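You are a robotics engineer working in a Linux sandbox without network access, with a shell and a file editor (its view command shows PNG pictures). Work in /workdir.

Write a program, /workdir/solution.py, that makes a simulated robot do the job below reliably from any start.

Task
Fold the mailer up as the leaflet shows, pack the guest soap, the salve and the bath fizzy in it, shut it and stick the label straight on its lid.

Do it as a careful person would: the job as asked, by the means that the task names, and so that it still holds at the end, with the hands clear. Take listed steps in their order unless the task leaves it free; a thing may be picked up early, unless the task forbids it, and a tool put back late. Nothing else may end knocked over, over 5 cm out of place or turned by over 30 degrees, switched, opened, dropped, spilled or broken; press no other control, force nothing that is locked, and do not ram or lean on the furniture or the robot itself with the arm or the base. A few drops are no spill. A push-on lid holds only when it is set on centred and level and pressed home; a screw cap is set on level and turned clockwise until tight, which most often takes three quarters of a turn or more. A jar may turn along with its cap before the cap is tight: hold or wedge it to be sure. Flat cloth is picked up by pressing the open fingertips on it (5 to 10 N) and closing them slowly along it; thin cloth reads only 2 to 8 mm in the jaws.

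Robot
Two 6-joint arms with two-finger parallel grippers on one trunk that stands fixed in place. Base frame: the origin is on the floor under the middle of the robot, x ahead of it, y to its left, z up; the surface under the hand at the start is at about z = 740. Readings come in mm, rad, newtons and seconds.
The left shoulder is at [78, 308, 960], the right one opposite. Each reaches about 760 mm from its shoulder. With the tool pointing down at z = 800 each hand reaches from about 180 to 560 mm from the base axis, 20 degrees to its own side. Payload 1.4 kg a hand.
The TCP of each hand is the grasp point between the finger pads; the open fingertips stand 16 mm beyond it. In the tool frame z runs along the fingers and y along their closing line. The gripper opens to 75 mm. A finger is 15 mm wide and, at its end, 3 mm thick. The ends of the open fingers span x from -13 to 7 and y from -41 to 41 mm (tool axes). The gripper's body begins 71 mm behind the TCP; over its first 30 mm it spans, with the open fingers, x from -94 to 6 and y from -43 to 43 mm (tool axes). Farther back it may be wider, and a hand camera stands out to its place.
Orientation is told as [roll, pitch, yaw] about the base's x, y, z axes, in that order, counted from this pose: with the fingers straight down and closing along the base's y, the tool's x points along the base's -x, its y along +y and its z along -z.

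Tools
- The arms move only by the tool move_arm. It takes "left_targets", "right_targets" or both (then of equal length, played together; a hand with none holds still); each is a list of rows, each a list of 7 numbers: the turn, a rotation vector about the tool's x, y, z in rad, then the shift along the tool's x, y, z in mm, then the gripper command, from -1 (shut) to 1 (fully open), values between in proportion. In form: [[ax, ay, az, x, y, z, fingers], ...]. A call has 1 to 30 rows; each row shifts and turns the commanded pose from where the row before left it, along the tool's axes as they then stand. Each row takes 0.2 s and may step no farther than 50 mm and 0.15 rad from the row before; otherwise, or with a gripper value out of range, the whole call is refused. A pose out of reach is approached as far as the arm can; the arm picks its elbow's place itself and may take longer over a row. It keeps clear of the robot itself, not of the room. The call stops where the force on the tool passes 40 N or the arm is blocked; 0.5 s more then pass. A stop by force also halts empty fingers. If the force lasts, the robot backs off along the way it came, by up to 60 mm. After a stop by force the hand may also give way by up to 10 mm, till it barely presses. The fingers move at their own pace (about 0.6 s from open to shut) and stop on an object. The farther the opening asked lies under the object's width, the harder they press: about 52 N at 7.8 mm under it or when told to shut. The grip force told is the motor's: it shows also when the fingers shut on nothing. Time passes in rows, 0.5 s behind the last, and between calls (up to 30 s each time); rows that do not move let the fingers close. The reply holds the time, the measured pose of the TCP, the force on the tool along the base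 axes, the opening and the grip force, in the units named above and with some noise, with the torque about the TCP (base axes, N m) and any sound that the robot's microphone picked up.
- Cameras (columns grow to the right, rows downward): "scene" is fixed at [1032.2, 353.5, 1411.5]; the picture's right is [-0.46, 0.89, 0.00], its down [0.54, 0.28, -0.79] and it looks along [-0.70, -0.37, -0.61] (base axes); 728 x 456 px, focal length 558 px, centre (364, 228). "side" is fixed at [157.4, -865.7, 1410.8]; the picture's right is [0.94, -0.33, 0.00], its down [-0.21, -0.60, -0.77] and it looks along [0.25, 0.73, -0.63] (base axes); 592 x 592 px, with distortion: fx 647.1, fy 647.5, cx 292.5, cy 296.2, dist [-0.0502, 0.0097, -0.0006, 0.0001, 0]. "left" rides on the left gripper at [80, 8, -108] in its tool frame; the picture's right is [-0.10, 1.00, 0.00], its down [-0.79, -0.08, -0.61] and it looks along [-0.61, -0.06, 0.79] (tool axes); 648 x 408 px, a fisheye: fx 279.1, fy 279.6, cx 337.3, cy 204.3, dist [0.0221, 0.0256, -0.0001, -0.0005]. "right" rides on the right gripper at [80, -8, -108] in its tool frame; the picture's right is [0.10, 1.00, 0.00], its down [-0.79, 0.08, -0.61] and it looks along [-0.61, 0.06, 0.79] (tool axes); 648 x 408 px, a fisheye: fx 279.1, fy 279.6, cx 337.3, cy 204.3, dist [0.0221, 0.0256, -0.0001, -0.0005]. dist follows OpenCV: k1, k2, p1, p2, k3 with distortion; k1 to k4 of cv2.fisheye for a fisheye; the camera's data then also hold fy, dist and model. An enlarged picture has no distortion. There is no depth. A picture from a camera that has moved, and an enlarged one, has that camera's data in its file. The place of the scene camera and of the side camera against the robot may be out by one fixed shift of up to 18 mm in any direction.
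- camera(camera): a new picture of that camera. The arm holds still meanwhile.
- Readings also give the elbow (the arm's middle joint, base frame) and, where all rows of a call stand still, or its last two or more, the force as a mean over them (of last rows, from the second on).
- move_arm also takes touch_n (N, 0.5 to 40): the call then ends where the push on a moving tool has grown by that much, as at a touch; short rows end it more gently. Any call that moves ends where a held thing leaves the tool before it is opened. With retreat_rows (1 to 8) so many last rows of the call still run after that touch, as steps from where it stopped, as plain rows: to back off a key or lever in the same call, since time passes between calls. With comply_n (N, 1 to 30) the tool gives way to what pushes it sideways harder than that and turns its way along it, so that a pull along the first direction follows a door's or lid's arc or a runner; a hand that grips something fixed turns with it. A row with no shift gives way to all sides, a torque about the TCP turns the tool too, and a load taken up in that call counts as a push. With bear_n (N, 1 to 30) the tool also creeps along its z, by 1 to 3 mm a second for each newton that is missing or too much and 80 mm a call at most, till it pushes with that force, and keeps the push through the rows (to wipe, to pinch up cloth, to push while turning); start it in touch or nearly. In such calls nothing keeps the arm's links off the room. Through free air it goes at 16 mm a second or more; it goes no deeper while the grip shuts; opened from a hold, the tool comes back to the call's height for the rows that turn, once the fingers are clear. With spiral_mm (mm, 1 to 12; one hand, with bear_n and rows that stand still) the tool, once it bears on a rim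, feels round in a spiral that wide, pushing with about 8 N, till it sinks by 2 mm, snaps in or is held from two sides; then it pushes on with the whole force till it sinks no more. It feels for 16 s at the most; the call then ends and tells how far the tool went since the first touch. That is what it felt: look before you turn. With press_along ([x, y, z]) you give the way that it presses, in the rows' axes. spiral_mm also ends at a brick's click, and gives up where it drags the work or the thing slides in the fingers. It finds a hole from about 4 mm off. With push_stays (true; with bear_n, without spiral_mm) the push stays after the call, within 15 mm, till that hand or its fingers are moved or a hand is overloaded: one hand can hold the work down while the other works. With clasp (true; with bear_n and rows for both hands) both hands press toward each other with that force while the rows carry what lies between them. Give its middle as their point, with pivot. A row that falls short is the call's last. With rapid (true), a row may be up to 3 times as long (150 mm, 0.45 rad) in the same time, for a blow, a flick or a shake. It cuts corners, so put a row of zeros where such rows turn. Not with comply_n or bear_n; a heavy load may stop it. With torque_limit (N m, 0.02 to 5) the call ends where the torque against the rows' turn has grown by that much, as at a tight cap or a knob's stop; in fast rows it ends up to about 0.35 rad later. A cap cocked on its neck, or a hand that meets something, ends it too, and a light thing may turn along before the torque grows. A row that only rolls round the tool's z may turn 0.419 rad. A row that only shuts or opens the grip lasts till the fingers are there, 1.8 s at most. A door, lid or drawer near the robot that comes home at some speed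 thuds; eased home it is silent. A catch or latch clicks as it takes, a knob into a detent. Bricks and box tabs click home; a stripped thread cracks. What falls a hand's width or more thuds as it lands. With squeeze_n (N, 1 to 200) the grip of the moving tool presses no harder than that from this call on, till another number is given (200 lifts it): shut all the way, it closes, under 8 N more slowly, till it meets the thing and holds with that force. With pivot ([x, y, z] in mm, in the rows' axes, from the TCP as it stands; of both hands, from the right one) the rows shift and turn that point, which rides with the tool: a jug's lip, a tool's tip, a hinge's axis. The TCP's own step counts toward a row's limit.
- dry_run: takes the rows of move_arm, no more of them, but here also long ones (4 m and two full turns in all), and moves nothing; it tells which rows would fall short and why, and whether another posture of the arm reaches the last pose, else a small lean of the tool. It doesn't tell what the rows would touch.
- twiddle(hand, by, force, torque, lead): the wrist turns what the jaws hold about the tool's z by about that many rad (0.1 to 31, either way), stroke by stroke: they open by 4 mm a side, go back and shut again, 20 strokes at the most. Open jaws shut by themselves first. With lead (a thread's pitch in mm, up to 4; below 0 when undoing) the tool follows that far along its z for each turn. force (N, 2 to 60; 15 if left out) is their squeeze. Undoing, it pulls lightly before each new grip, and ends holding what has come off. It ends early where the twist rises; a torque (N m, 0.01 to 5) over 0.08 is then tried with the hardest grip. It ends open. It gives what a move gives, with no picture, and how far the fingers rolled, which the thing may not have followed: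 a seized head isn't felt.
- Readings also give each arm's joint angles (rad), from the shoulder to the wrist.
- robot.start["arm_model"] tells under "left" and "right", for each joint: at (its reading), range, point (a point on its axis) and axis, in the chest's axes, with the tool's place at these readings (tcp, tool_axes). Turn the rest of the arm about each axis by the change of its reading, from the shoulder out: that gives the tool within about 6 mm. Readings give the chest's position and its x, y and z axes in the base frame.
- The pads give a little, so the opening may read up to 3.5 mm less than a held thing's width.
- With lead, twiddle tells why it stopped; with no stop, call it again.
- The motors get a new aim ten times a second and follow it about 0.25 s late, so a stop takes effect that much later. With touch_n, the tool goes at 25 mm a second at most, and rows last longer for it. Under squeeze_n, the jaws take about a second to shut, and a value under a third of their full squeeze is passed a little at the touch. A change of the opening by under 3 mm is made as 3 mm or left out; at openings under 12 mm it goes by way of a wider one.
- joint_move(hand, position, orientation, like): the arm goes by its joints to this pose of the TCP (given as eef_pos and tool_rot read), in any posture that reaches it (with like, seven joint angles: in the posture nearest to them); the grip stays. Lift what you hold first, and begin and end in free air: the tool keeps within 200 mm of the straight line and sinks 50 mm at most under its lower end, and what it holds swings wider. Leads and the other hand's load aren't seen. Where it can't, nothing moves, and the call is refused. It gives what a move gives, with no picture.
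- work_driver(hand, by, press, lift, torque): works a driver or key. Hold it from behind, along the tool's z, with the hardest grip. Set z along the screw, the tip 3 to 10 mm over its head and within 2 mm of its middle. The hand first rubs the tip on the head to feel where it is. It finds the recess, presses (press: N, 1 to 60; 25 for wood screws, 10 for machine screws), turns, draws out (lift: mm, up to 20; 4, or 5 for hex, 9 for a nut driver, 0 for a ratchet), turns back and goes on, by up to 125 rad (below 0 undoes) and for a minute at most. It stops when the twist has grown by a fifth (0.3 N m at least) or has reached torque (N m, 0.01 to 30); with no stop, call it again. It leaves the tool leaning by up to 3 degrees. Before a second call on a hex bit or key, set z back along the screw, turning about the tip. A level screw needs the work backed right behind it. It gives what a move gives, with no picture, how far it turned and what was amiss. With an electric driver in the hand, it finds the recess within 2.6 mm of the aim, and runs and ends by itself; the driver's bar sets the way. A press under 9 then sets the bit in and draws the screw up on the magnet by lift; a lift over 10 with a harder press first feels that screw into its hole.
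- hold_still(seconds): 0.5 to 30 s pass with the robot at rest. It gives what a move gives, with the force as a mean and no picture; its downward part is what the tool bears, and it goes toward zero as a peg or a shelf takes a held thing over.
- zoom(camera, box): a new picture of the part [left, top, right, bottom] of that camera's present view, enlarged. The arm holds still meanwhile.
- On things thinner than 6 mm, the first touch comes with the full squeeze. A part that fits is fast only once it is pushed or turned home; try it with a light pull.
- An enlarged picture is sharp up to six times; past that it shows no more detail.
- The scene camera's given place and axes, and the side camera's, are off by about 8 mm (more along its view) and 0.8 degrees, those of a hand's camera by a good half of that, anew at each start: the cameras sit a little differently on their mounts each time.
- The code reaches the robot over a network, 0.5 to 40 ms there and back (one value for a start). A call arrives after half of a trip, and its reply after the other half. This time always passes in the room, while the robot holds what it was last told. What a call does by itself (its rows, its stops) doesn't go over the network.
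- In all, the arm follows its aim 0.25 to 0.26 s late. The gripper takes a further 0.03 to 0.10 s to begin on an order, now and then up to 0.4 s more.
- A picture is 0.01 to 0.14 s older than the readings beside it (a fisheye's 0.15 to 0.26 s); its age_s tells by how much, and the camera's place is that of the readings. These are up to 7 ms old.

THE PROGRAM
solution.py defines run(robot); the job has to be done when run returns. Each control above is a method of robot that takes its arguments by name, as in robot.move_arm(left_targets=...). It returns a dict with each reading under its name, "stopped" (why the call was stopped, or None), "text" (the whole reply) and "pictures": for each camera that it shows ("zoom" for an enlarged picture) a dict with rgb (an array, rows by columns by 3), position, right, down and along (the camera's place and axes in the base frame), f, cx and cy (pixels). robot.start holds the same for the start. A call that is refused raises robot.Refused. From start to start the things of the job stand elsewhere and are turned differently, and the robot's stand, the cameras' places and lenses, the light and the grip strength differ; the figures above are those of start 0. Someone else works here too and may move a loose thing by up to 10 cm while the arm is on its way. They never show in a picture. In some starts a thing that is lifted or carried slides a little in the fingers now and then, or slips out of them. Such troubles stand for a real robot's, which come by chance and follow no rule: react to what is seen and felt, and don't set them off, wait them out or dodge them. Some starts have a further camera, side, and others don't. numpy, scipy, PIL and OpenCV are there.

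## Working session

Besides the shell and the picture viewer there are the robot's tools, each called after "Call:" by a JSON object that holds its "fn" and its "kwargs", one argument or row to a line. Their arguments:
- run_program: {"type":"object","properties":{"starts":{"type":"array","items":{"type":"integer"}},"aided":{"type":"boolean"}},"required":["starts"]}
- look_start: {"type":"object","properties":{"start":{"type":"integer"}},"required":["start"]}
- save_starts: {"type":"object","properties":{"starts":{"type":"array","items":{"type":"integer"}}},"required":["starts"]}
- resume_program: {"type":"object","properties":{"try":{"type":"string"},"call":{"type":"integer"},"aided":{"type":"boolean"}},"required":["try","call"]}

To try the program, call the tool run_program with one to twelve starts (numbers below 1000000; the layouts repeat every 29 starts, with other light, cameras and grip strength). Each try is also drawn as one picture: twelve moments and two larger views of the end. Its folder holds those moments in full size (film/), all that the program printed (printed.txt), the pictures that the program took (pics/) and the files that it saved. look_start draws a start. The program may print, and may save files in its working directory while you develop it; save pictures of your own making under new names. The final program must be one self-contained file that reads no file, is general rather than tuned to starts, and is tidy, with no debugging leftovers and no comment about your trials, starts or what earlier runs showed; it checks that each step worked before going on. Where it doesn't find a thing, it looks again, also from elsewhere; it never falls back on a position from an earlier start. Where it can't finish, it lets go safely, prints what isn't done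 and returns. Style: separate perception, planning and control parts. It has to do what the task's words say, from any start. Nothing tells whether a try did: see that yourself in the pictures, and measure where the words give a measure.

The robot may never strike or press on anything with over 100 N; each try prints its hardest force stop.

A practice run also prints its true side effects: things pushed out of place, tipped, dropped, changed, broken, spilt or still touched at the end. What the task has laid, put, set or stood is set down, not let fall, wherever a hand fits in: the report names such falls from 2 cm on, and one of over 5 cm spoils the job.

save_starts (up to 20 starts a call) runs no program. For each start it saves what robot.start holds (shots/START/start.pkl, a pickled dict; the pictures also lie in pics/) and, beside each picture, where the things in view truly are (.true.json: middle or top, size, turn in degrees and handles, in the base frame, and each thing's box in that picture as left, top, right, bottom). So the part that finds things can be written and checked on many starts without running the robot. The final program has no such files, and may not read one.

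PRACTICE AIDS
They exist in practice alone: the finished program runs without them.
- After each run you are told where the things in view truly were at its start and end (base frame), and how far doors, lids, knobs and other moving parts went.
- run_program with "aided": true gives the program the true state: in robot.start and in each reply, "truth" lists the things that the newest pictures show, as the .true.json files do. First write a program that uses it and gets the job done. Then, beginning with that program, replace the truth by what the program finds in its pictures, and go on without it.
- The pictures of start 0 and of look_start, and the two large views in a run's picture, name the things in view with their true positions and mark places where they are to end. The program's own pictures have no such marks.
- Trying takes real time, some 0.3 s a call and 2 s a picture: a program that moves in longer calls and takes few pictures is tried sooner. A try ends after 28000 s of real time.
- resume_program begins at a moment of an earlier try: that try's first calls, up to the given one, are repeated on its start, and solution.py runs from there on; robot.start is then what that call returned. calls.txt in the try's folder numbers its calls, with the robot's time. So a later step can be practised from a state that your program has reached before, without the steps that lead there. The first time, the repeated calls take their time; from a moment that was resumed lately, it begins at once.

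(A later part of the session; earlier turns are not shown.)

```bash
cd /workdir && ./lg.sh 092 31
```

```text
    plan_second_heave ((56, 24, 46), (116, -7, 46), (80, 0, 46))
#164  R(105,117,103) F(2,7,1) g2.2 | rf=27 | off -7,1,4 z6 tilt5
#165  R(106,8,110) F(5,4,3) g2.2 | rf=-4 front=51 lo=2 | off -15,-6,2 z5 tilt3
#166 held L(-78,-85,30) F(0,0,-1) g6.4 R(106,8,109) F(5,3,2) g2.2 | off -15,-6,2 z5 tilt3
#167  R(109,78,117) F(-1,-6,0) g2.2 | rf=2 front=49 | off -10,-3,2 z6 tilt4
#168  R(107,77,117) F(2,6,0) g30.1 | rf=13 lid=2 | off -9,-4,2 z4 tilt4
free {'right flap': 13.3, 'lid': 1.9}
#170  R(105,115,106) F(-1,-12,0) g30.1 | off -9,-3,2 z4 tilt4
free62 {'right flap': 13.3, 'lid': 1.1}
#172  R(106,76,116) F(1,6,-1) g2.2 | rf=7 | off -9,-3,2 z5 tilt4
#173  R(106,84,115) F(-1,-6,0) g2.2 | rf=-10 | off -7,-3,2 z5 tilt4
#174 held L(-71,-81,32) F(1,0,-1) g6.4 R(106,84,115) F(0,-6,0) g2.2 | off -7,-3,2 z5 tilt4
#175  R(106,72,117) F(3,6,1) g2.2 | rf=16 | off -8,-3,2 z4 tilt4
#177  R(107,84,115) F(-2,-8,-1) g2.2 | rf=-10 | off -7,-3,2 z5 tilt4
#178 held L(-71,-81,32) F(2,1,-2) g6.4 R(107,84,115) F(-1,-7,-1) g2.2 | off -7,-3,2 z5 tilt4
#179  R(106,72,117) F(0,1,0) g2.2 | rf=15 | off -8,-3,2 z5 tilt4
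#181  R(106,85,115) F(0,-2,-1) g2.2 | rf=-10 | off -7,-3,2 z5 tilt4
#182 held L(-71,-81,32) F(1,0,-2) g6.4 R(106,84,115) F(-1,-2,0) g2.2 | off -7,-3,2 z5 tilt4
#183  R(106,73,117) F(3,6,0) g2.2 | rf=15 | off -7,-3,2 z5 tilt4
#185  R(106,77,116) F(-3,-5,0) g30.4 | rf=11 | off -7,-3,2 z5 tilt4
free {'right flap': 11.3, 'lid': 2.2}
#187  R(105,115,105) F(-2,-8,0) g30.4 | rf=8 | off -7,-3,2 z5 tilt4
free62 {'right flap': 8.3, 'lid': 1.0}
#189  R(106,76,115) F(1,6,-1) g2.2 | rf=7 | off -6,-3,2 z5 tilt4
#190  R(104,95,113) F(-1,-11,0) g2.2 | rf=-12 lid=6 | off -5,0,3 z6 tilt4
#191 held L(-68,-80,33) F(1,1,-2) g6.4 R(104,95,112) F(-3,-9,-2) g2.2 | off -5,0,3 z6 tilt5
#192  R(105,77,117) F(1,3,-1) g30.4 | rf=5 lid=2 | off -4,-1,2 z5 tilt5
free {'right flap': 5.0, 'lid': 2.0}
#194  R(104,114,106) F(0,2,1) g30.4 | front=48 | off -4,-1,2 z5 tilt5
free62 {'right flap': 5.0, 'lid': 1.1}
#196  R(107,76,115) F(2,6,-1) g2.2 | rf=7 | off -3,-2,2 z5 tilt4
```

```bash
cd /workdir && cat > tmp/e.py <<'E'
from rep import *
rep('src/45_folds.py','(wall, -7, slant), (last, 0, slant)','(wall, -7, slant), (last, -13, slant)',
'''def leave_flap(hold):
    return [holding_flap(*hold, 50).but(back=back) for back in (0, 45)]''',
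'''def leave_flap(hold):
    return [holding_flap(hold[0], 0, hold[2], 50).but(back=back) for back in (0, 45)]''',
'bends it over, flattens the flap and lets it rest.','bends it over, and flattens the flap again.')
rep('src/60_job.py','''        self.go("right", swing_lid(bent, slack, effort=0) + leave_flap(slack), 80)
''','''        self.go("right", swing_lid(bent, slack, effort=0), 80)
        self.rig.wait(5 * SETTING_TIME)
        self.go("right", leave_flap(slack), 80)
''')
rep('src/40_plan.py','HELD_BACK_WALL = 86.0','HELD_BACK_WALL = 86.5')
E
./py tmp/e.py; cat src/48_places.py | head -40; python build.py exp/all.py
```

```text
def make_stages():
    """For each stage of the work: the mailer's shape, how much table it needs before its middle, and key waypoints."""
    def ends(*strokes):
        return [step for stroke in strokes for step in stroke[:2] + stroke[:1:-2]]

    walls = {"front": 87, "back": 87} | {f"{hand} {wall} ear": 90 for hand in HANDS for wall in ("front", "back")}
    sides = [walls | {f"{hand} {part}": 90 for hand in hands for part in ("outer", "top", "inner")}
             for hands in (["right"], HANDS)]
    wing = scoop_wing() + ends(raise_wing(), leave_wing(), roll_wing(), pressing_side(0))
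    flap = ends(*fold_ear("lid", 89, 160), clamp_tuck(), square_flap(91))
    return {
        "flat": ({}, 46, {"left": pin_down((30, 172), -45, (24, -24)),
                          "right": ends(brace_flap(), scoop_flap(), swing_lid((0, 55, 6), (82, 36, 6)))}),
        "walls": ({"back": 40}, 75, {"left": catch_front_wall() + [anchor_front_wall(104)],
                                     "right": [holding_flap(47, 33, 8), holding_flap(22, 60, 8)]
                                     + ends(swing_lid((56, 32, 50), (108, -7, 50)), leave_flap((84, 0, 50)))}),
        "ears": ({"front": 87, "back": 50}, 75,
                 {"left": ends(*fold_ear("front", 87, 115), *fold_ear("back", 87, 115), take_ears()),
                  "right": ends(*fold_ear("front", 87, 142), *fold_ear("back", 52, 142), stand_back_wall(52))}),
        "right side": (walls, 65, {"left": take_ears(), "right": wing}),
        "left side": (sides[0], 65, {"left": wing, "right": [holding_side()]}),
        "packing": (sides[1], 65, {"left": [setting_down(*spot).but((0, 0, up)) for up in (0, 80)
                                            for spot in ((0, 33), (52, 10), (-52, 24))] + pressing_side(0),
                                   "right": [holding_side()]}),
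        "lid": (sides[1], 75, {"left": flap,
                               "right": flap + [holding_tuck(0, 80, 35)] + ends(roll_tuck()) + lower_lid()[2:6]}),
    }


STAGES = make_stages()


def room_for(room, stage, box):
    """The room (mm) that the mailer and the arms have at each key moment of a stage."""
    angles, footing, strokes = STAGES[stage]
    return np.array([1.5 * room.clearance(apply(box, mailer_points(angles))).min(),
                     2 * (box[0, 3] - room.table_edge - footing) + 20,
                     *(room.margin(hand, box @ step.pose, step.opening)
                       for hand, stroke in strokes.items() for step in for_hand(hand, stroke))])
```

Call:
{"fn": "run_program", "kwargs": {
  "starts": [19,29,31,32,36,41,44,45,34,38,46,48],
  "aided": true
}}

```text
start 19: the program ran to its end; ended at 860 s after 565 calls; force stops 0; side effects: none; picture: runs/093_start19/film.png
truly, at the start (base frame, mm): mailer middle [291.0, -41.0, 741.0], turned -114.0 degrees; guest soap middle [469.0, 232.0, 757.0], turned 118.0 degrees; mailer inside top [295.0, -42.0, 743.0], turned -114.0 degrees; salve middle [546.0, 232.0, 756.0], turned 110.0 degrees; bath fizzy middle [560.0, 312.0, 756.0], turned -65.0 degrees; label middle [415.0, -429.0, 815.0], turned -118.0 degrees; body lotion bottle middle [267.0, 614.0, 842.0], turned 1.0 degrees; mailer right back ear middle [319.0, -184.0, 741.0], turned to 0.0 degrees (shut 90.0, open 0.0); mailer back wall middle [370.0, -76.0, 741.0], turned to -0.0 degrees (shut 90.0, open 0.0); mailer right outer wall middle [239.0, -157.0, 741.0], turned to -0.0 degrees (shut 90.0, open 0.0); body lotion bottle middle [149.0, 616.0, 842.0], turned 0.0 degrees; mailer right wall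 top middle [226.0, -186.0, 741.0], turned to 0.0 degrees (shut 90.0, open 0.0); body lotion bottle middle [384.0, 611.0, 842.0], turned -2.0 degrees; body lotion bottle middle [210.0, 656.0, 842.0], turned 7.0 degrees; mailer right lid wing middle [402.0, -209.0, 741.0], turned to 0.0 degrees (shut 90.0, open 0.0); body lotion bottle middle [327.0, 656.0, 842.0], turned 4.0 degrees
truly, at the end (base frame, mm): mailer middle [393.0, -23.0, 741.0], turned -89.0 degrees; label middle [387.0, -46.0, 799.0], turned -86.0 degrees; mailer right wall top middle [396.0, -118.0, 800.0], turned to 82.0 degrees (shut 90.0, open 0.0); label feeder middle [449.0, -447.0, 777.0], turned -117.0 degrees; mailer right outer wall middle [396.0, -121.0, 771.0], turned to 89.6 degrees (shut 90.0, open 0.0); mailer right inner wall middle [396.0, -114.0, 772.0], turned to 97.3 degrees (shut 90.0, open 0.0); mailer right lid wing middle [396.0, -109.0, 776.0], turned to 91.1 degrees (shut 90.0, open 0.0); mailer left wall top middle [391.0, 73.0, 800.0], turned to 80.7 degrees (shut 90.0, open 0.0); mailer left front ear middle [359.0, 72.0, 770.0], turned to 89.5 degrees (shut 90.0, open 0.0); gift order tray middle [518.0, 269.0, 747.0], turned 110.0 degrees; mailer left outer wall middle [391.0, 76.0, 771.0], turned to 89.6 degrees (shut 90.0, open 0.0); mailer left inner wall middle [391.0, 69.0, 772.0], turned to 98.5 degrees (shut 90.0, open 0.0); mailer left lid wing middle [391.0, 65.0, 776.0], turned to 89.0 degrees (shut 90.0, open 0.0); body lotion bottle middle [267.0, 614.0, 842.0], turned 1.0 degrees; body wash bottle middle [268.0, 618.0, 1155.0], turned -3.0 degrees; mailer lid middle [394.0, -23.0, 797.0], turned to 91.1 degrees (shut 90.0, open 0.0)
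truly, parts that move: mailer right back ear turns from 90 (shut) to 0 (open) degrees: 0 at the start, 0 to 136.6 on the way, 89.5 at the end; mailer back wall turns from 90 (shut) to 0 (open) degrees: -0 at the start, -0 to 91.3 on the way, 91.3 at the end; mailer right outer wall turns from 90 (shut) to 0 (open) degrees: -0 at the start, -5.7 to 90.4 on the way, 89.6 at the end; mailer right wall top turns from 90 (shut) to 0 (open) degrees: 0 at the start, -1.8 to 98.6 on the way, 82 at the end; mailer right lid wing turns from 90 (shut) to 0 (open) degrees: 0 at the start, -11 to 162.6 on the way, 91.1 at the end; mailer right inner wall turns from 90 (shut) to 0 (open) degrees: 0 at the start, -1.2 to 109.3 on the way, 97.3 at the end; mailer left inner wall turns from 90 (shut) to 0 (open) degrees: 0 at the start, -1 to 110.5 on the way, 98.5 at the end; mailer left front ear turns from 90 (shut) to 0 (open) degrees: -0 at the start, -0 to 142 on the way, 89.5 at the end

start 29: the program ran to its end; ended at 897 s after 602 calls; force stops 0; side effects: none; picture: runs/093_start29/film.png
truly, at the start (base frame, mm): mailer middle [312.0, -195.0, 741.0], turned -70.0 degrees; guest soap middle [507.0, 251.0, 757.0], turned 5.0 degrees; mailer inside top [316.0, -193.0, 743.0], turned -70.0 degrees; salve middle [477.0, 180.0, 756.0], turned -3.0 degrees; bath fizzy middle [545.0, 135.0, 756.0], turned -178.0 degrees; label middle [348.0, -520.0, 815.0], turned -123.0 degrees; body lotion bottle middle [267.0, 564.0, 842.0], turned 1.0 degrees; body lotion bottle middle [384.0, 561.0, 842.0], turned -2.0 degrees; body lotion bottle middle [327.0, 606.0, 842.0], turned 4.0 degrees; body lotion bottle middle [149.0, 566.0, 842.0], turned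 0.0 degrees; body wash bottle middle [268.0, 568.0, 1155.0], turned -3.0 degrees; body lotion bottle middle [210.0, 606.0, 842.0], turned 7.0 degrees; body wash bottle middle [385.0, 572.0, 1155.0], turned 0.0 degrees; mailer front wall middle [232.0, -223.0, 741.0], turned to 0.0 degrees (shut 90.0, open 0.0); body wash bottle middle [326.0, 613.0, 1155.0], turned 7.0 degrees; body wash bottle middle [149.0, 567.0, 1155.0], turned 3.0 degrees
truly, at the end (base frame, mm): mailer middle [385.0, -42.0, 741.0], turned -88.0 degrees; label middle [382.0, -63.0, 799.0], turned -85.0 degrees; mailer right wall top middle [388.0, -137.0, 800.0], turned to 81.5 degrees (shut 90.0, open 0.0); mailer right outer wall middle [388.0, -141.0, 771.0], turned to 89.6 degrees (shut 90.0, open 0.0); mailer right inner wall middle [388.0, -134.0, 772.0], turned to 97.7 degrees (shut 90.0, open 0.0); mailer right lid wing middle [388.0, -129.0, 776.0], turned to 90.5 degrees (shut 90.0, open 0.0); mailer right back ear middle [419.0, -136.0, 769.0], turned to 89.5 degrees (shut 90.0, open 0.0); body lotion bottle middle [267.0, 564.0, 842.0], turned 1.0 degrees; body wash bottle middle [268.0, 568.0, 1155.0], turned -3.0 degrees; body lotion bottle middle [384.0, 561.0, 842.0], turned -2.0 degrees; body wash bottle middle [385.0, 572.0, 1155.0], turned 0.0 degrees; label feeder middle [380.0, -541.0, 777.0], turned -123.0 degrees; mailer left wall top middle [383.0, 53.0, 800.0], turned to 81.3 degrees (shut 90.0, open 0.0); mailer lid middle [386.0, -42.0, 797.0], turned to 91.1 degrees (shut 90.0, open 0.0); body lotion bottle middle [149.0, 566.0, 842.0], turned 0.0 degrees; body lotion bottle middle [327.0, 606.0, 842.0], turned 4.0 degrees
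truly, parts that move: mailer front wall turns from 90 (shut) to 0 (open) degrees: 0 at the start, 0 to 97.9 on the way, 89.1 at the end; mailer right front ear turns from 90 (shut) to 0 (open) degrees: -0 at the start, -0 to 157.7 on the way, 89.5 at the end; mailer right outer wall turns from 90 (shut) to 0 (open) degrees: -0 at the start, -5.7 to 90.3 on the way, 89.6 at the end; mailer right wall top turns from 90 (shut) to 0 (open) degrees: 0 at the start, -1.9 to 98.1 on the way, 81.5 at the end; mailer right inner wall turns from 90 (shut) to 0 (open) degrees: 0 at the start, -1.3 to 106.7 on the way, 97.7 at the end; mailer right back ear turns from 90 (shut) to 0 (open) degrees: 0 at the start, 0 to 132.7 on the way, 89.5 at the end; mailer back wall turns from 90 (shut) to 0 (open) degrees: -0 at the start, -0 to 91.3 on the way, 91.3 at the end; mailer left outer wall turns from 90 (shut) to 0 (open) degrees: -0 at the start, -5.2 to 90.4 on the way, 89.6 at the end

start 31: the program ran to its end; ended at 904 s after 596 calls; force stops 0; side effects: none; picture: runs/093_start31/film.png
truly, at the start (base frame, mm): mailer middle [387.0, -167.0, 741.0], turned -59.0 degrees; guest soap middle [347.0, 208.0, 757.0], turned 61.0 degrees; mailer inside top [390.0, -165.0, 743.0], turned -59.0 degrees; salve middle [388.0, 142.0, 756.0], turned 53.0 degrees; bath fizzy middle [463.0, 173.0, 756.0], turned -122.0 degrees; label middle [478.0, -509.0, 815.0], turned -128.0 degrees; mailer left inner wall middle [287.0, -3.0, 741.0], turned to 0.0 degrees (shut 90.0, open 0.0); gift order tray middle [393.0, 178.0, 747.0], turned 58.0 degrees; mailer left wall top middle [303.0, -30.0, 741.0], turned to 0.0 degrees (shut 90.0, open 0.0); mailer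 left back ear middle [396.0, -21.0, 741.0], turned to 0.0 degrees (shut 90.0, open 0.0); mailer left outer wall middle [320.0, -58.0, 741.0], turned to -0.0 degrees (shut 90.0, open 0.0); mailer left lid wing middle [476.0, 14.0, 741.0], turned to 0.0 degrees (shut 90.0, open 0.0); mailer front wall middle [314.0, -211.0, 741.0], turned to 0.0 degrees (shut 90.0, open 0.0); mailer left front ear middle [252.0, -108.0, 741.0], turned to -0.0 degrees (shut 90.0, open 0.0); mailer back wall middle [460.0, -122.0, 741.0], turned to -0.0 degrees (shut 90.0, open 0.0); mailer right front ear middle [377.0, -313.0, 741.0], turned to -0.0 degrees (shut 90.0, open 0.0)
truly, at the end (base frame, mm): mailer middle [391.0, -69.0, 741.0], turned -86.0 degrees; guest soap middle [392.0, -66.0, 755.0], turned -176.0 degrees; salve middle [392.0, -11.0, 754.0], turned 105.0 degrees; bath fizzy middle [402.0, -121.0, 754.0], turned -98.0 degrees; label middle [478.0, -509.0, 815.0], turned -128.0 degrees; mailer tuck flap middle [340.0, -73.0, 811.0], turned to 102.8 degrees (shut 90.0, open 0.0); mailer lid middle [394.0, -69.0, 818.0], turned to 69.2 degrees (shut 90.0, open 0.0); mailer right lid wing middle [393.0, -156.0, 798.0], turned to 90.0 degrees (shut 90.0, open 0.0); mailer right wall top middle [398.0, -164.0, 800.0], turned to 81.8 degrees (shut 90.0, open 0.0); mailer front wall middle [334.0, -74.0, 770.0], turned to 89.1 degrees (shut 90.0, open 0.0); mailer right front ear middle [366.0, -167.0, 770.0], turned to 89.5 degrees (shut 90.0, open 0.0); mailer right inner wall middle [398.0, -160.0, 772.0], turned to 97.4 degrees (shut 90.0, open 0.0); mailer right outer wall middle [398.0, -168.0, 771.0], turned to 89.6 degrees (shut 90.0, open 0.0); mailer left lid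 wing middle [380.0, 17.0, 798.0], turned to 89.5 degrees (shut 90.0, open 0.0); mailer back wall middle [447.0, -65.0, 771.0], turned to 91.3 degrees (shut 90.0, open 0.0); mailer left wall top middle [384.0, 26.0, 800.0], turned to 81.0 degrees (shut 90.0, open 0.0)
truly, parts that move: mailer left inner wall turns from 90 (shut) to 0 (open) degrees: 0 at the start, -0.7 to 110.4 on the way, 98.2 at the end; mailer left wall top turns from 90 (shut) to 0 (open) degrees: 0 at the start, -1.2 to 98.4 on the way, 81 at the end; mailer left back ear turns from 90 (shut) to 0 (open) degrees: 0 at the start, -0.8 to 130 on the way, 89.5 at the end; mailer left outer wall turns from 90 (shut) to 0 (open) degrees: -0 at the start, -3.5 to 90.4 on the way, 89.6 at the end; mailer left lid wing turns from 90 (shut) to 0 (open) degrees: 0 at the start, 0 to 165.9 on the way, 89.5 at the end; mailer front wall turns from 90 (shut) to 0 (open) degrees: 0 at the start, 0 to 96.9 on the way, 89.1 at the end; mailer left front ear turns from 90 (shut) to 0 (open) degrees: -0 at the start, -0 to 141.8 on the way, 89.5 at the end; mailer back wall turns from 90 (shut) to 0 (open) degrees: -0 at the start, -0 to 91.3 on the way, 91.3 at the end

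start 32: the program ran to its end; ended at 843 s after 549 calls; force stops 0; side effects: none; picture: runs/093_start32/film.png
truly, at the start (base frame, mm): mailer middle [417.0, -44.0, 741.0], turned -102.0 degrees; guest soap middle [525.0, 282.0, 757.0], turned 115.0 degrees; mailer inside top [420.0, -45.0, 743.0], turned -102.0 degrees; salve middle [602.0, 278.0, 756.0], turned 107.0 degrees; bath fizzy middle [620.0, 357.0, 756.0], turned -68.0 degrees; label middle [502.0, -438.0, 815.0], turned -72.0 degrees; mailer right front ear middle [310.0, -144.0, 741.0], turned to -0.0 degrees (shut 90.0, open 0.0); body lotion bottle middle [249.0, 666.0, 842.0], turned 0.0 degrees; mailer front wall middle [333.0, -27.0, 741.0], turned to 0.0 degrees (shut 90.0, open 0.0); mailer right outer wall middle [391.0, -169.0, 741.0], turned to -0.0 degrees (shut 90.0, open 0.0); mailer right wall top middle [384.0, -201.0, 741.0], turned to 0.0 degrees (shut 90.0, open 0.0); mailer right inner wall middle [378.0, -232.0, 741.0], turned to 0.0 degrees (shut 90.0, open 0.0); body lotion bottle middle [132.0, 661.0, 842.0], turned 1.0 degrees; body lotion bottle middle [367.0, 664.0, 842.0], turned 1.0 degrees; body wash bottle middle [249.0, 667.0, 1155.0], turned 3.0 degrees; body lotion bottle middle [310.0, 706.0, 842.0], turned 7.0 degrees
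truly, at the end (base frame, mm): mailer middle [383.0, -5.0, 741.0], turned -91.0 degrees; label middle [380.0, -30.0, 799.0], turned -88.0 degrees; mailer right wall top middle [382.0, -100.0, 800.0], turned to 80.8 degrees (shut 90.0, open 0.0); mailer right front ear middle [350.0, -100.0, 770.0], turned to 89.5 degrees (shut 90.0, open 0.0); mailer left wall top middle [384.0, 90.0, 800.0], turned to 80.2 degrees (shut 90.0, open 0.0); mailer right outer wall middle [382.0, -103.0, 771.0], turned to 89.6 degrees (shut 90.0, open 0.0); mailer right inner wall middle [382.0, -96.0, 772.0], turned to 98.4 degrees (shut 90.0, open 0.0); mailer right lid wing middle [382.0, -92.0, 776.0], turned to 90.7 degrees (shut 90.0, open 0.0); mailer left front ear middle [352.0, 90.0, 770.0], turned to 89.5 degrees (shut 90.0, open 0.0); mailer left outer wall middle [384.0, 94.0, 771.0], turned to 89.6 degrees (shut 90.0, open 0.0); mailer left inner wall middle [384.0, 86.0, 772.0], turned to 98.9 degrees (shut 90.0, open 0.0); mailer left lid wing middle [384.0, 82.0, 776.0], turned to 90.2 degrees (shut 90.0, open 0.0); label feeder middle [538.0, -426.0, 777.0], turned -72.0 degrees; mailer lid middle [383.0, -5.0, 797.0], turned to 91.1 degrees (shut 90.0, open 0.0); mailer front wall middle [326.0, -4.0, 770.0], turned to 89.1 degrees (shut 90.0, open 0.0); gift order tray middle [576.0, 303.0, 747.0], turned 112.0 degrees
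truly, parts that move: mailer right front ear turns from 90 (shut) to 0 (open) degrees: -0 at the start, -0 to 153.9 on the way, 89.5 at the end; mailer front wall turns from 90 (shut) to 0 (open) degrees: 0 at the start, 0 to 98.5 on the way, 89.1 at the end; mailer right outer wall turns from 90 (shut) to 0 (open) degrees: -0 at the start, -6.6 to 90.4 on the way, 89.6 at the end; mailer right wall top turns from 90 (shut) to 0 (open) degrees: 0 at the start, -1.9 to 90.8 on the way, 80.8 at the end; mailer right inner wall turns from 90 (shut) to 0 (open) degrees: 0 at the start, -1.3 to 103.7 on the way, 98.4 at the end; mailer right back ear turns from 90 (shut) to 0 (open) degrees: 0 at the start, 0 to 135.3 on the way, 89.5 at the end; mailer left front ear turns from 90 (shut) to 0 (open) degrees: -0 at the start, -1.2 to 148 on the way, 89.5 at the end; mailer left inner wall turns from 90 (shut) to 0 (open) degrees: 0 at the start, -0.7 to 110.5 on the way, 98.9 at the end

start 36: the program ran to its end; ended at 157 s after 130 calls; force stops 0; side effects: wj mailer on the floor; wj mailer left dust is still touched; picture: runs/093_start36/film.png
truly, at the start (base frame, mm): mailer middle [421.0, -42.0, 741.0], turned -95.0 degrees; guest soap middle [693.0, 312.0, 757.0], turned -30.0 degrees; mailer inside top [425.0, -43.0, 743.0], turned -95.0 degrees; salve middle [627.0, 271.0, 756.0], turned -38.0 degrees; bath fizzy middle [657.0, 196.0, 756.0], turned 147.0 degrees; label middle [602.0, -473.0, 815.0], turned -65.0 degrees; mailer right front ear middle [328.0, -155.0, 741.0], turned to -0.0 degrees (shut 90.0, open 0.0); mailer right outer wall middle [411.0, -170.0, 741.0], turned to -0.0 degrees (shut 90.0, open 0.0); mailer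 front wall middle [337.0, -36.0, 741.0], turned to 0.0 degrees (shut 90.0, open 0.0); mailer right wall top middle [409.0, -202.0, 741.0], turned to 0.0 degrees (shut 90.0, open 0.0); mailer right inner wall middle [406.0, -234.0, 741.0], turned to 0.0 degrees (shut 90.0, open 0.0); mailer left inner wall middle [437.0, 149.0, 741.0], turned to 0.0 degrees (shut 90.0, open 0.0); mailer left front ear middle [347.0, 84.0, 741.0], turned to -0.0 degrees (shut 90.0, open 0.0); mailer left wall top middle [434.0, 117.0, 741.0], turned to 0.0 degrees (shut 90.0, open 0.0); mailer right back ear middle [496.0, -169.0, 741.0], turned to 0.0 degrees (shut 90.0, open 0.0); mailer left outer wall middle [432.0, 85.0, 741.0], turned to -0.0 degrees (shut 90.0, open 0.0)
truly, at the end (base frame, mm): mailer middle [334.0, -110.0, 53.0], turned -83.0 degrees; guest soap middle [693.0, 312.0, 757.0], turned -30.0 degrees; mailer inside top [330.0, -111.0, 53.0], turned -83.0 degrees; bath fizzy middle [657.0, 196.0, 756.0], turned 147.0 degrees; label middle [602.0, -473.0, 815.0], turned -65.0 degrees; gift order tray middle [663.0, 266.0, 747.0], turned -33.0 degrees; label feeder middle [636.0, -456.0, 777.0], turned -65.0 degrees
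truly, parts that move: mailer right front ear turns from 90 (shut) to 0 (open) degrees: -0 at the start, -0 to -0 on the way, 0 at the end; mailer right outer wall turns from 90 (shut) to 0 (open) degrees: -0 at the start, -0 to -0 on the way, -0 at the end; mailer front wall turns from 90 (shut) to 0 (open) degrees: 0 at the start, 0 to 0 on the way, 0 at the end; mailer right wall top turns from 90 (shut) to 0 (open) degrees: 0 at the start, -0.1 to 0 on the way, -0.1 at the end; mailer right inner wall turns from 90 (shut) to 0 (open) degrees: 0 at the start, 0 to 0.1 on the way, 0.1 at the end; mailer left inner wall turns from 90 (shut) to 0 (open) degrees: 0 at the start, 0 to 0.1 on the way, 0.1 at the end; mailer left front ear turns from 90 (shut) to 0 (open) degrees: -0 at the start, -0 to -0 on the way, 0 at the end; mailer left wall top turns from 90 (shut) to 0 (open) degrees: 0 at the start, -0.1 to 0 on the way, -0.1 at the end

start 41: the program ran to its end; ended at 882 s after 587 calls; force stops 0; side effects: none; picture: runs/093_start41/film.png
truly, at the start (base frame, mm): mailer middle [384.0, -6.0, 741.0], turned -85.0 degrees; guest soap middle [316.0, 333.0, 757.0], turned 109.0 degrees; mailer inside top [388.0, -5.0, 743.0], turned -85.0 degrees; salve middle [393.0, 321.0, 756.0], turned 101.0 degrees; bath fizzy middle [419.0, 397.0, 756.0], turned -74.0 degrees; label middle [420.0, -360.0, 815.0], turned -58.0 degrees; mailer front wall middle [299.0, -13.0, 741.0], turned to 0.0 degrees (shut 90.0, open 0.0); mailer right front ear middle [310.0, -132.0, 741.0], turned to -0.0 degrees (shut 90.0, open 0.0); mailer left front ear middle [289.0, 106.0, 741.0], turned to -0.0 degrees (shut 90.0, open 0.0); mailer right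 outer wall middle [395.0, -133.0, 741.0], turned to -0.0 degrees (shut 90.0, open 0.0); mailer right wall top middle [398.0, -165.0, 741.0], turned to 0.0 degrees (shut 90.0, open 0.0); mailer left inner wall middle [367.0, 185.0, 741.0], turned to 0.0 degrees (shut 90.0, open 0.0); mailer left outer wall middle [373.0, 121.0, 741.0], turned to -0.0 degrees (shut 90.0, open 0.0); gift order tray middle [369.0, 348.0, 747.0], turned 106.0 degrees; mailer left wall top middle [370.0, 154.0, 741.0], turned to 0.0 degrees (shut 90.0, open 0.0); mailer back wall middle [469.0, 2.0, 741.0], turned to -0.0 degrees (shut 90.0, open 0.0)
truly, at the end (base frame, mm): mailer middle [409.0, 25.0, 741.0], turned -86.0 degrees; label middle [413.0, 4.0, 799.0], turned -84.0 degrees; gift order tray middle [369.0, 348.0, 747.0], turned 106.0 degrees; label feeder middle [452.0, -340.0, 777.0], turned -58.0 degrees; mailer left wall top middle [402.0, 120.0, 800.0], turned to 80.8 degrees (shut 90.0, open 0.0); mailer left outer wall middle [401.0, 123.0, 771.0], turned to 89.6 degrees (shut 90.0, open 0.0); mailer left inner wall middle [402.0, 116.0, 772.0], turned to 98.4 degrees (shut 90.0, open 0.0); mailer left lid wing middle [403.0, 111.0, 776.0], turned to 90.2 degrees (shut 90.0, open 0.0); mailer right wall top middle [416.0, -70.0, 800.0], turned to 80.7 degrees (shut 90.0, open 0.0); mailer right front ear middle [385.0, -73.0, 769.0], turned to 89.5 degrees (shut 90.0, open 0.0); mailer right outer wall middle [417.0, -74.0, 771.0], turned to 89.6 degrees (shut 90.0, open 0.0); mailer lid middle [409.0, 25.0, 797.0], turned to 91.3 degrees (shut 90.0, open 0.0); mailer right inner wall middle [416.0, -67.0, 772.0], turned to 98.5 degrees (shut 90.0, open 0.0); mailer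 right lid wing middle [416.0, -61.0, 776.0], turned to 92.8 degrees (shut 90.0, open 0.0); mailer front wall middle [352.0, 20.0, 770.0], turned to 89.3 degrees (shut 90.0, open 0.0); mailer back wall middle [465.0, 29.0, 771.0], turned to 91.1 degrees (shut 90.0, open 0.0)
truly, parts that move: mailer front wall turns from 90 (shut) to 0 (open) degrees: 0 at the start, 0 to 97.6 on the way, 89.3 at the end; mailer right front ear turns from 90 (shut) to 0 (open) degrees: -0 at the start, -0 to 160.8 on the way, 89.5 at the end; mailer left front ear turns from 90 (shut) to 0 (open) degrees: -0 at the start, -0.7 to 144 on the way, 89.5 at the end; mailer right outer wall turns from 90 (shut) to 0 (open) degrees: -0 at the start, -3.1 to 90.4 on the way, 89.6 at the end; mailer right wall top turns from 90 (shut) to 0 (open) degrees: 0 at the start, -0.4 to 99 on the way, 80.7 at the end; mailer left inner wall turns from 90 (shut) to 0 (open) degrees: 0 at the start, -0.7 to 109.1 on the way, 98.4 at the end; mailer left outer wall turns from 90 (shut) to 0 (open) degrees: -0 at the start, -4.3 to 90.4 on the way, 89.6 at the end; mailer left wall top turns from 90 (shut) to 0 (open) degrees: 0 at the start, -1.2 to 99.2 on the way, 80.8 at the end

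start 44: the program ran to its end; ended at 836 s after 551 calls; force stops 0; side effects: none; picture: runs/093_start44/film.png
truly, at the start (base frame, mm): mailer middle [287.0, -198.0, 741.0], turned -57.0 degrees; guest soap middle [476.0, 254.0, 757.0], turned 7.0 degrees; mailer inside top [291.0, -196.0, 743.0], turned -57.0 degrees; salve middle [449.0, 182.0, 756.0], turned -1.0 degrees; bath fizzy middle [518.0, 140.0, 756.0], turned -176.0 degrees; label middle [448.0, -500.0, 815.0], turned -82.0 degrees; body wash bottle middle [268.0, 568.0, 1155.0], turned -3.0 degrees; body wash bottle middle [385.0, 572.0, 1155.0], turned 0.0 degrees; body lotion bottle middle [267.0, 564.0, 842.0], turned 1.0 degrees; mailer right outer wall middle [358.0, -304.0, 741.0], turned to -0.0 degrees (shut 90.0, open 0.0); body wash bottle middle [326.0, 613.0, 1155.0], turned 7.0 degrees; mailer front wall middle [216.0, -245.0, 741.0], turned to 0.0 degrees (shut 90.0, open 0.0); mailer back wall middle [359.0, -151.0, 741.0], turned to -0.0 degrees (shut 90.0, open 0.0); mailer right front ear middle [283.0, -344.0, 741.0], turned to -0.0 degrees (shut 90.0, open 0.0); body wash bottle middle [149.0, 567.0, 1155.0], turned 3.0 degrees; mailer right wall top middle [375.0, -331.0, 741.0], turned to 0.0 degrees (shut 90.0, open 0.0)
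truly, at the end (base frame, mm): mailer middle [389.0, -42.0, 741.0], turned -89.0 degrees; guest soap middle [389.0, -43.0, 755.0], turned 1.0 degrees; salve middle [386.0, 12.0, 754.0], turned 30.0 degrees; label middle [448.0, -500.0, 815.0], turned -82.0 degrees; mailer lid middle [391.0, -42.0, 816.0], turned to 71.3 degrees (shut 90.0, open 0.0); mailer tuck flap middle [337.0, -43.0, 807.0], turned to 102.2 degrees (shut 90.0, open 0.0); mailer right lid wing middle [386.0, -129.0, 796.0], turned to 91.2 degrees (shut 90.0, open 0.0); mailer right wall top middle [391.0, -137.0, 800.0], turned to 84.3 degrees (shut 90.0, open 0.0); mailer front wall middle [332.0, -43.0, 770.0], turned to 89.1 degrees (shut 90.0, open 0.0); mailer right front ear middle [359.0, -138.0, 770.0], turned to 89.5 degrees (shut 90.0, open 0.0); mailer right inner wall middle [391.0, -133.0, 772.0], turned to 95.0 degrees (shut 90.0, open 0.0); mailer right outer wall middle [391.0, -140.0, 771.0], turned to 89.5 degrees (shut 90.0, open 0.0); mailer right back ear middle [422.0, -136.0, 769.0], turned to 89.5 degrees (shut 90.0, open 0.0); mailer left lid wing middle [382.0, 45.0, 796.0], turned to 88.9 degrees (shut 90.0, open 0.0); mailer back wall middle [444.0, -41.0, 771.0], turned to 91.3 degrees (shut 90.0, open 0.0); mailer left wall top middle [387.0, 53.0, 800.0], turned to 80.5 degrees (shut 90.0, open 0.0)
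truly, parts that move: mailer right outer wall turns from 90 (shut) to 0 (open) degrees: -0 at the start, -7.3 to 90.4 on the way, 89.5 at the end; mailer front wall turns from 90 (shut) to 0 (open) degrees: 0 at the start, 0 to 99.5 on the way, 89.1 at the end; mailer back wall turns from 90 (shut) to 0 (open) degrees: -0 at the start, -0 to 91.3 on the way, 91.3 at the end; mailer right front ear turns from 90 (shut) to 0 (open) degrees: -0 at the start, -0 to 156.4 on the way, 89.5 at the end; mailer right wall top turns from 90 (shut) to 0 (open) degrees: 0 at the start, -2 to 97.9 on the way, 84.3 at the end; mailer right inner wall turns from 90 (shut) to 0 (open) degrees: 0 at the start, -1.3 to 106.8 on the way, 95 at the end; mailer right back ear turns from 90 (shut) to 0 (open) degrees: 0 at the start, 0 to 137.3 on the way, 89.5 at the end; mailer left back ear turns from 90 (shut) to 0 (open) degrees: 0 at the start, -1.1 to 135 on the way, 89.5 at the end

start 45: the program ran to its end; ended at 841 s after 571 calls; force stops 0; side effects: none; picture: runs/093_start45/film.png
truly, at the start (base frame, mm): mailer middle [432.0, -14.0, 741.0], turned -86.0 degrees; guest soap middle [553.0, 353.0, 757.0], turned 9.0 degrees; mailer inside top [436.0, -14.0, 743.0], turned -86.0 degrees; salve middle [528.0, 280.0, 756.0], turned 1.0 degrees; bath fizzy middle [598.0, 240.0, 756.0], turned -174.0 degrees; label middle [525.0, -379.0, 815.0], turned -122.0 degrees; body lotion bottle middle [249.0, 666.0, 842.0], turned 0.0 degrees; body lotion bottle middle [367.0, 664.0, 842.0], turned 1.0 degrees; body lotion bottle middle [310.0, 706.0, 842.0], turned 7.0 degrees; body wash bottle middle [249.0, 667.0, 1155.0], turned 3.0 degrees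; body lotion bottle middle [132.0, 661.0, 842.0], turned 1.0 degrees; body wash bottle middle [368.0, 668.0, 1155.0], turned -3.0 degrees; body lotion bottle middle [427.0, 706.0, 842.0], turned 4.0 degrees; body wash bottle middle [309.0, 713.0, 1155.0], turned -1.0 degrees; body lotion bottle middle [484.0, 661.0, 842.0], turned -2.0 degrees; body wash bottle middle [426.0, 713.0, 1155.0], turned 7.0 degrees
truly, at the end (base frame, mm): mailer middle [378.0, 1.0, 741.0], turned -90.0 degrees; label middle [376.0, -18.0, 799.0], turned -84.0 degrees; mailer left wall top middle [377.0, 96.0, 800.0], turned to 80.7 degrees (shut 90.0, open 0.0); mailer right wall top middle [378.0, -94.0, 800.0], turned to 81.8 degrees (shut 90.0, open 0.0); mailer left outer wall middle [377.0, 100.0, 771.0], turned to 89.6 degrees (shut 90.0, open 0.0); mailer left inner wall middle [377.0, 92.0, 772.0], turned to 98.5 degrees (shut 90.0, open 0.0); mailer left lid wing middle [377.0, 88.0, 776.0], turned to 89.4 degrees (shut 90.0, open 0.0); mailer right front ear middle [346.0, -94.0, 770.0], turned to 89.5 degrees (shut 90.0, open 0.0); mailer right outer wall middle [378.0, -98.0, 771.0], turned to 89.6 degrees (shut 90.0, open 0.0); mailer right inner wall middle [378.0, -90.0, 772.0], turned to 97.4 degrees (shut 90.0, open 0.0); mailer right lid wing middle [378.0, -86.0, 776.0], turned to 90.5 degrees (shut 90.0, open 0.0); label feeder middle [557.0, -399.0, 777.0], turned -122.0 degrees; gift order tray middle [559.0, 298.0, 747.0], turned 6.0 degrees; mailer lid middle [378.0, 1.0, 797.0], turned to 91.1 degrees (shut 90.0, open 0.0); mailer front wall middle [321.0, 1.0, 770.0], turned to 89.1 degrees (shut 90.0, open 0.0); mailer tuck flap middle [324.0, 1.0, 769.0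], turned to 88.5 degrees (shut 90.0, open 0.0)
truly, parts that move: mailer right front ear turns from 90 (shut) to 0 (open) degrees: -0 at the start, -0 to 153.2 on the way, 89.5 at the end; mailer left inner wall turns from 90 (shut) to 0 (open) degrees: 0 at the start, -1.2 to 109.4 on the way, 98.5 at the end; mailer right inner wall turns from 90 (shut) to 0 (open) degrees: 0 at the start, -1.3 to 102.7 on the way, 97.4 at the end; mailer right wall top turns from 90 (shut) to 0 (open) degrees: 0 at the start, -1.9 to 98 on the way, 81.8 at the end; mailer left wall top turns from 90 (shut) to 0 (open) degrees: 0 at the start, -1.7 to 98.2 on the way, 80.7 at the end; mailer left front ear turns from 90 (shut) to 0 (open) degrees: -0 at the start, -0 to 134.1 on the way, 89.5 at the end; mailer right outer wall turns from 90 (shut) to 0 (open) degrees: -0 at the start, -5.6 to 90.4 on the way, 89.6 at the end; mailer left outer wall turns from 90 (shut) to 0 (open) degrees: -0 at the start, -5.2 to 89.9 on the way, 89.6 at the end

start 34: the program ran to its end; ended at 844 s after 574 calls; force stops 0; side effects: none; picture: runs/093_start34/film.png
truly, at the start (base frame, mm): mailer middle [437.0, -54.0, 741.0], turned -107.0 degrees; guest soap middle [399.0, 266.0, 757.0], turned 135.0 degrees; mailer inside top [441.0, -55.0, 743.0], turned -107.0 degrees; salve middle [473.0, 288.0, 756.0], turned 127.0 degrees; bath fizzy middle [464.0, 369.0, 756.0], turned -48.0 degrees; label middle [568.0, -396.0, 815.0], turned -124.0 degrees; body wash bottle middle [249.0, 618.0, 1155.0], turned 3.0 degrees; body lotion bottle middle [249.0, 616.0, 842.0], turned 0.0 degrees; body wash bottle middle [133.0, 619.0, 1155.0], turned 0.0 degrees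; body wash bottle middle [368.0, 618.0, 1155.0], turned -3.0 degrees; body wash bottle middle [191.0, 663.0, 1155.0], turned 1.0 degrees; body lotion bottle middle [132.0, 611.0, 842.0], turned 1.0 degrees; body wash bottle middle [308.0, 663.0, 1155.0], turned -1.0 degrees; body lotion bottle middle [367.0, 614.0, 842.0], turned 1.0 degrees; body lotion bottle middle [309.0, 656.0, 842.0], turned 7.0 degrees; body wash bottle middle [426.0, 663.0, 1155.0], turned 7.0 degrees
truly, at the end (base frame, mm): label middle [389.0, -14.0, 799.0], turned -88.0 degrees; gift order tray middle [441.0, 308.0, 747.0], turned 132.0 degrees; mailer right wall top middle [388.0, -88.0, 800.0], turned to 82.9 degrees (shut 90.0, open 0.0); mailer left wall top middle [389.0, 102.0, 800.0], turned to 80.8 degrees (shut 90.0, open 0.0); mailer right outer wall middle [388.0, -92.0, 771.0], turned to 89.6 degrees (shut 90.0, open 0.0); mailer left front ear middle [357.0, 102.0, 770.0], turned to 89.5 degrees (shut 90.0, open 0.0); mailer right inner wall middle [388.0, -84.0, 772.0], turned to 96.4 degrees (shut 90.0, open 0.0); mailer right lid wing middle [388.0, -80.0, 776.0], turned to 90.8 degrees (shut 90.0, open 0.0); mailer left outer wall middle [389.0, 105.0, 771.0], turned to 89.6 degrees (shut 90.0, open 0.0); mailer left inner wall middle [389.0, 98.0, 772.0], turned to 98.4 degrees (shut 90.0, open 0.0); mailer left lid wing middle [389.0, 94.0, 776.0], turned to 89.0 degrees (shut 90.0, open 0.0); body lotion bottle middle [249.0, 616.0, 842.0], turned 0.0 degrees; body lotion bottle middle [367.0, 614.0, 842.0], turned 1.0 degrees; body wash bottle middle [249.0, 618.0, 1155.0], turned 3.0 degrees; body wash bottle middle [368.0, 618.0, 1155.0], turned -3.0 degrees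; mailer lid middle [388.0, 7.0, 797.0], turned to 91.1 degrees (shut 90.0, open 0.0)
truly, parts that move: mailer right inner wall turns from 90 (shut) to 0 (open) degrees: 0 at the start, -1.4 to 103.5 on the way, 96.4 at the end; mailer right wall top turns from 90 (shut) to 0 (open) degrees: 0 at the start, -2 to 96.7 on the way, 82.9 at the end; mailer right front ear turns from 90 (shut) to 0 (open) degrees: -0 at the start, -0 to 157.6 on the way, 89.5 at the end; mailer right outer wall turns from 90 (shut) to 0 (open) degrees: -0 at the start, -6.2 to 90.4 on the way, 89.6 at the end; mailer right back ear turns from 90 (shut) to 0 (open) degrees: 0 at the start, 0 to 137.4 on the way, 89.5 at the end; mailer left front ear turns from 90 (shut) to 0 (open) degrees: -0 at the start, -1.5 to 142 on the way, 89.5 at the end; mailer front wall turns from 90 (shut) to 0 (open) degrees: 0 at the start, 0 to 97.5 on the way, 89.2 at the end; mailer left outer wall turns from 90 (shut) to 0 (open) degrees: -0 at the start, -3 to 90.4 on the way, 89.6 at the end

start 38: the program ran to its end; ended at 862 s after 581 calls; force stops 0; side effects: none; picture: runs/093_start38/film.png
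truly, at the start (base frame, mm): mailer middle [259.0, -78.0, 741.0], turned -107.0 degrees; guest soap middle [397.0, 395.0, 757.0], turned 7.0 degrees; mailer inside top [263.0, -79.0, 743.0], turned -107.0 degrees; salve middle [369.0, 323.0, 756.0], turned -1.0 degrees; bath fizzy middle [438.0, 281.0, 756.0], turned -176.0 degrees; label middle [341.0, -442.0, 815.0], turned -103.0 degrees; mailer back wall middle [341.0, -104.0, 741.0], turned to -0.0 degrees (shut 90.0, open 0.0); mailer front wall middle [178.0, -52.0, 741.0], turned to 0.0 degrees (shut 90.0, open 0.0); mailer left outer wall middle [298.0, 44.0, 741.0], turned to -0.0 degrees (shut 90.0, open 0.0); mailer left inner wall middle [317.0, 105.0, 741.0], turned to 0.0 degrees (shut 90.0, open 0.0); mailer left back ear middle [375.0, 11.0, 741.0], turned to 0.0 degrees (shut 90.0, open 0.0); mailer left front ear middle [215.0, 62.0, 741.0], turned to -0.0 degrees (shut 90.0, open 0.0); mailer left wall top middle [307.0, 75.0, 741.0], turned to 0.0 degrees (shut 90.0, open 0.0); gift order tray middle [401.0, 340.0, 747.0], turned 4.0 degrees; mailer right outer wall middle [221.0, -199.0, 741.0], turned to -0.0 degrees (shut 90.0, open 0.0); mailer right back ear middle [304.0, -217.0, 741.0], turned to 0.0 degrees (shut 90.0, open 0.0)
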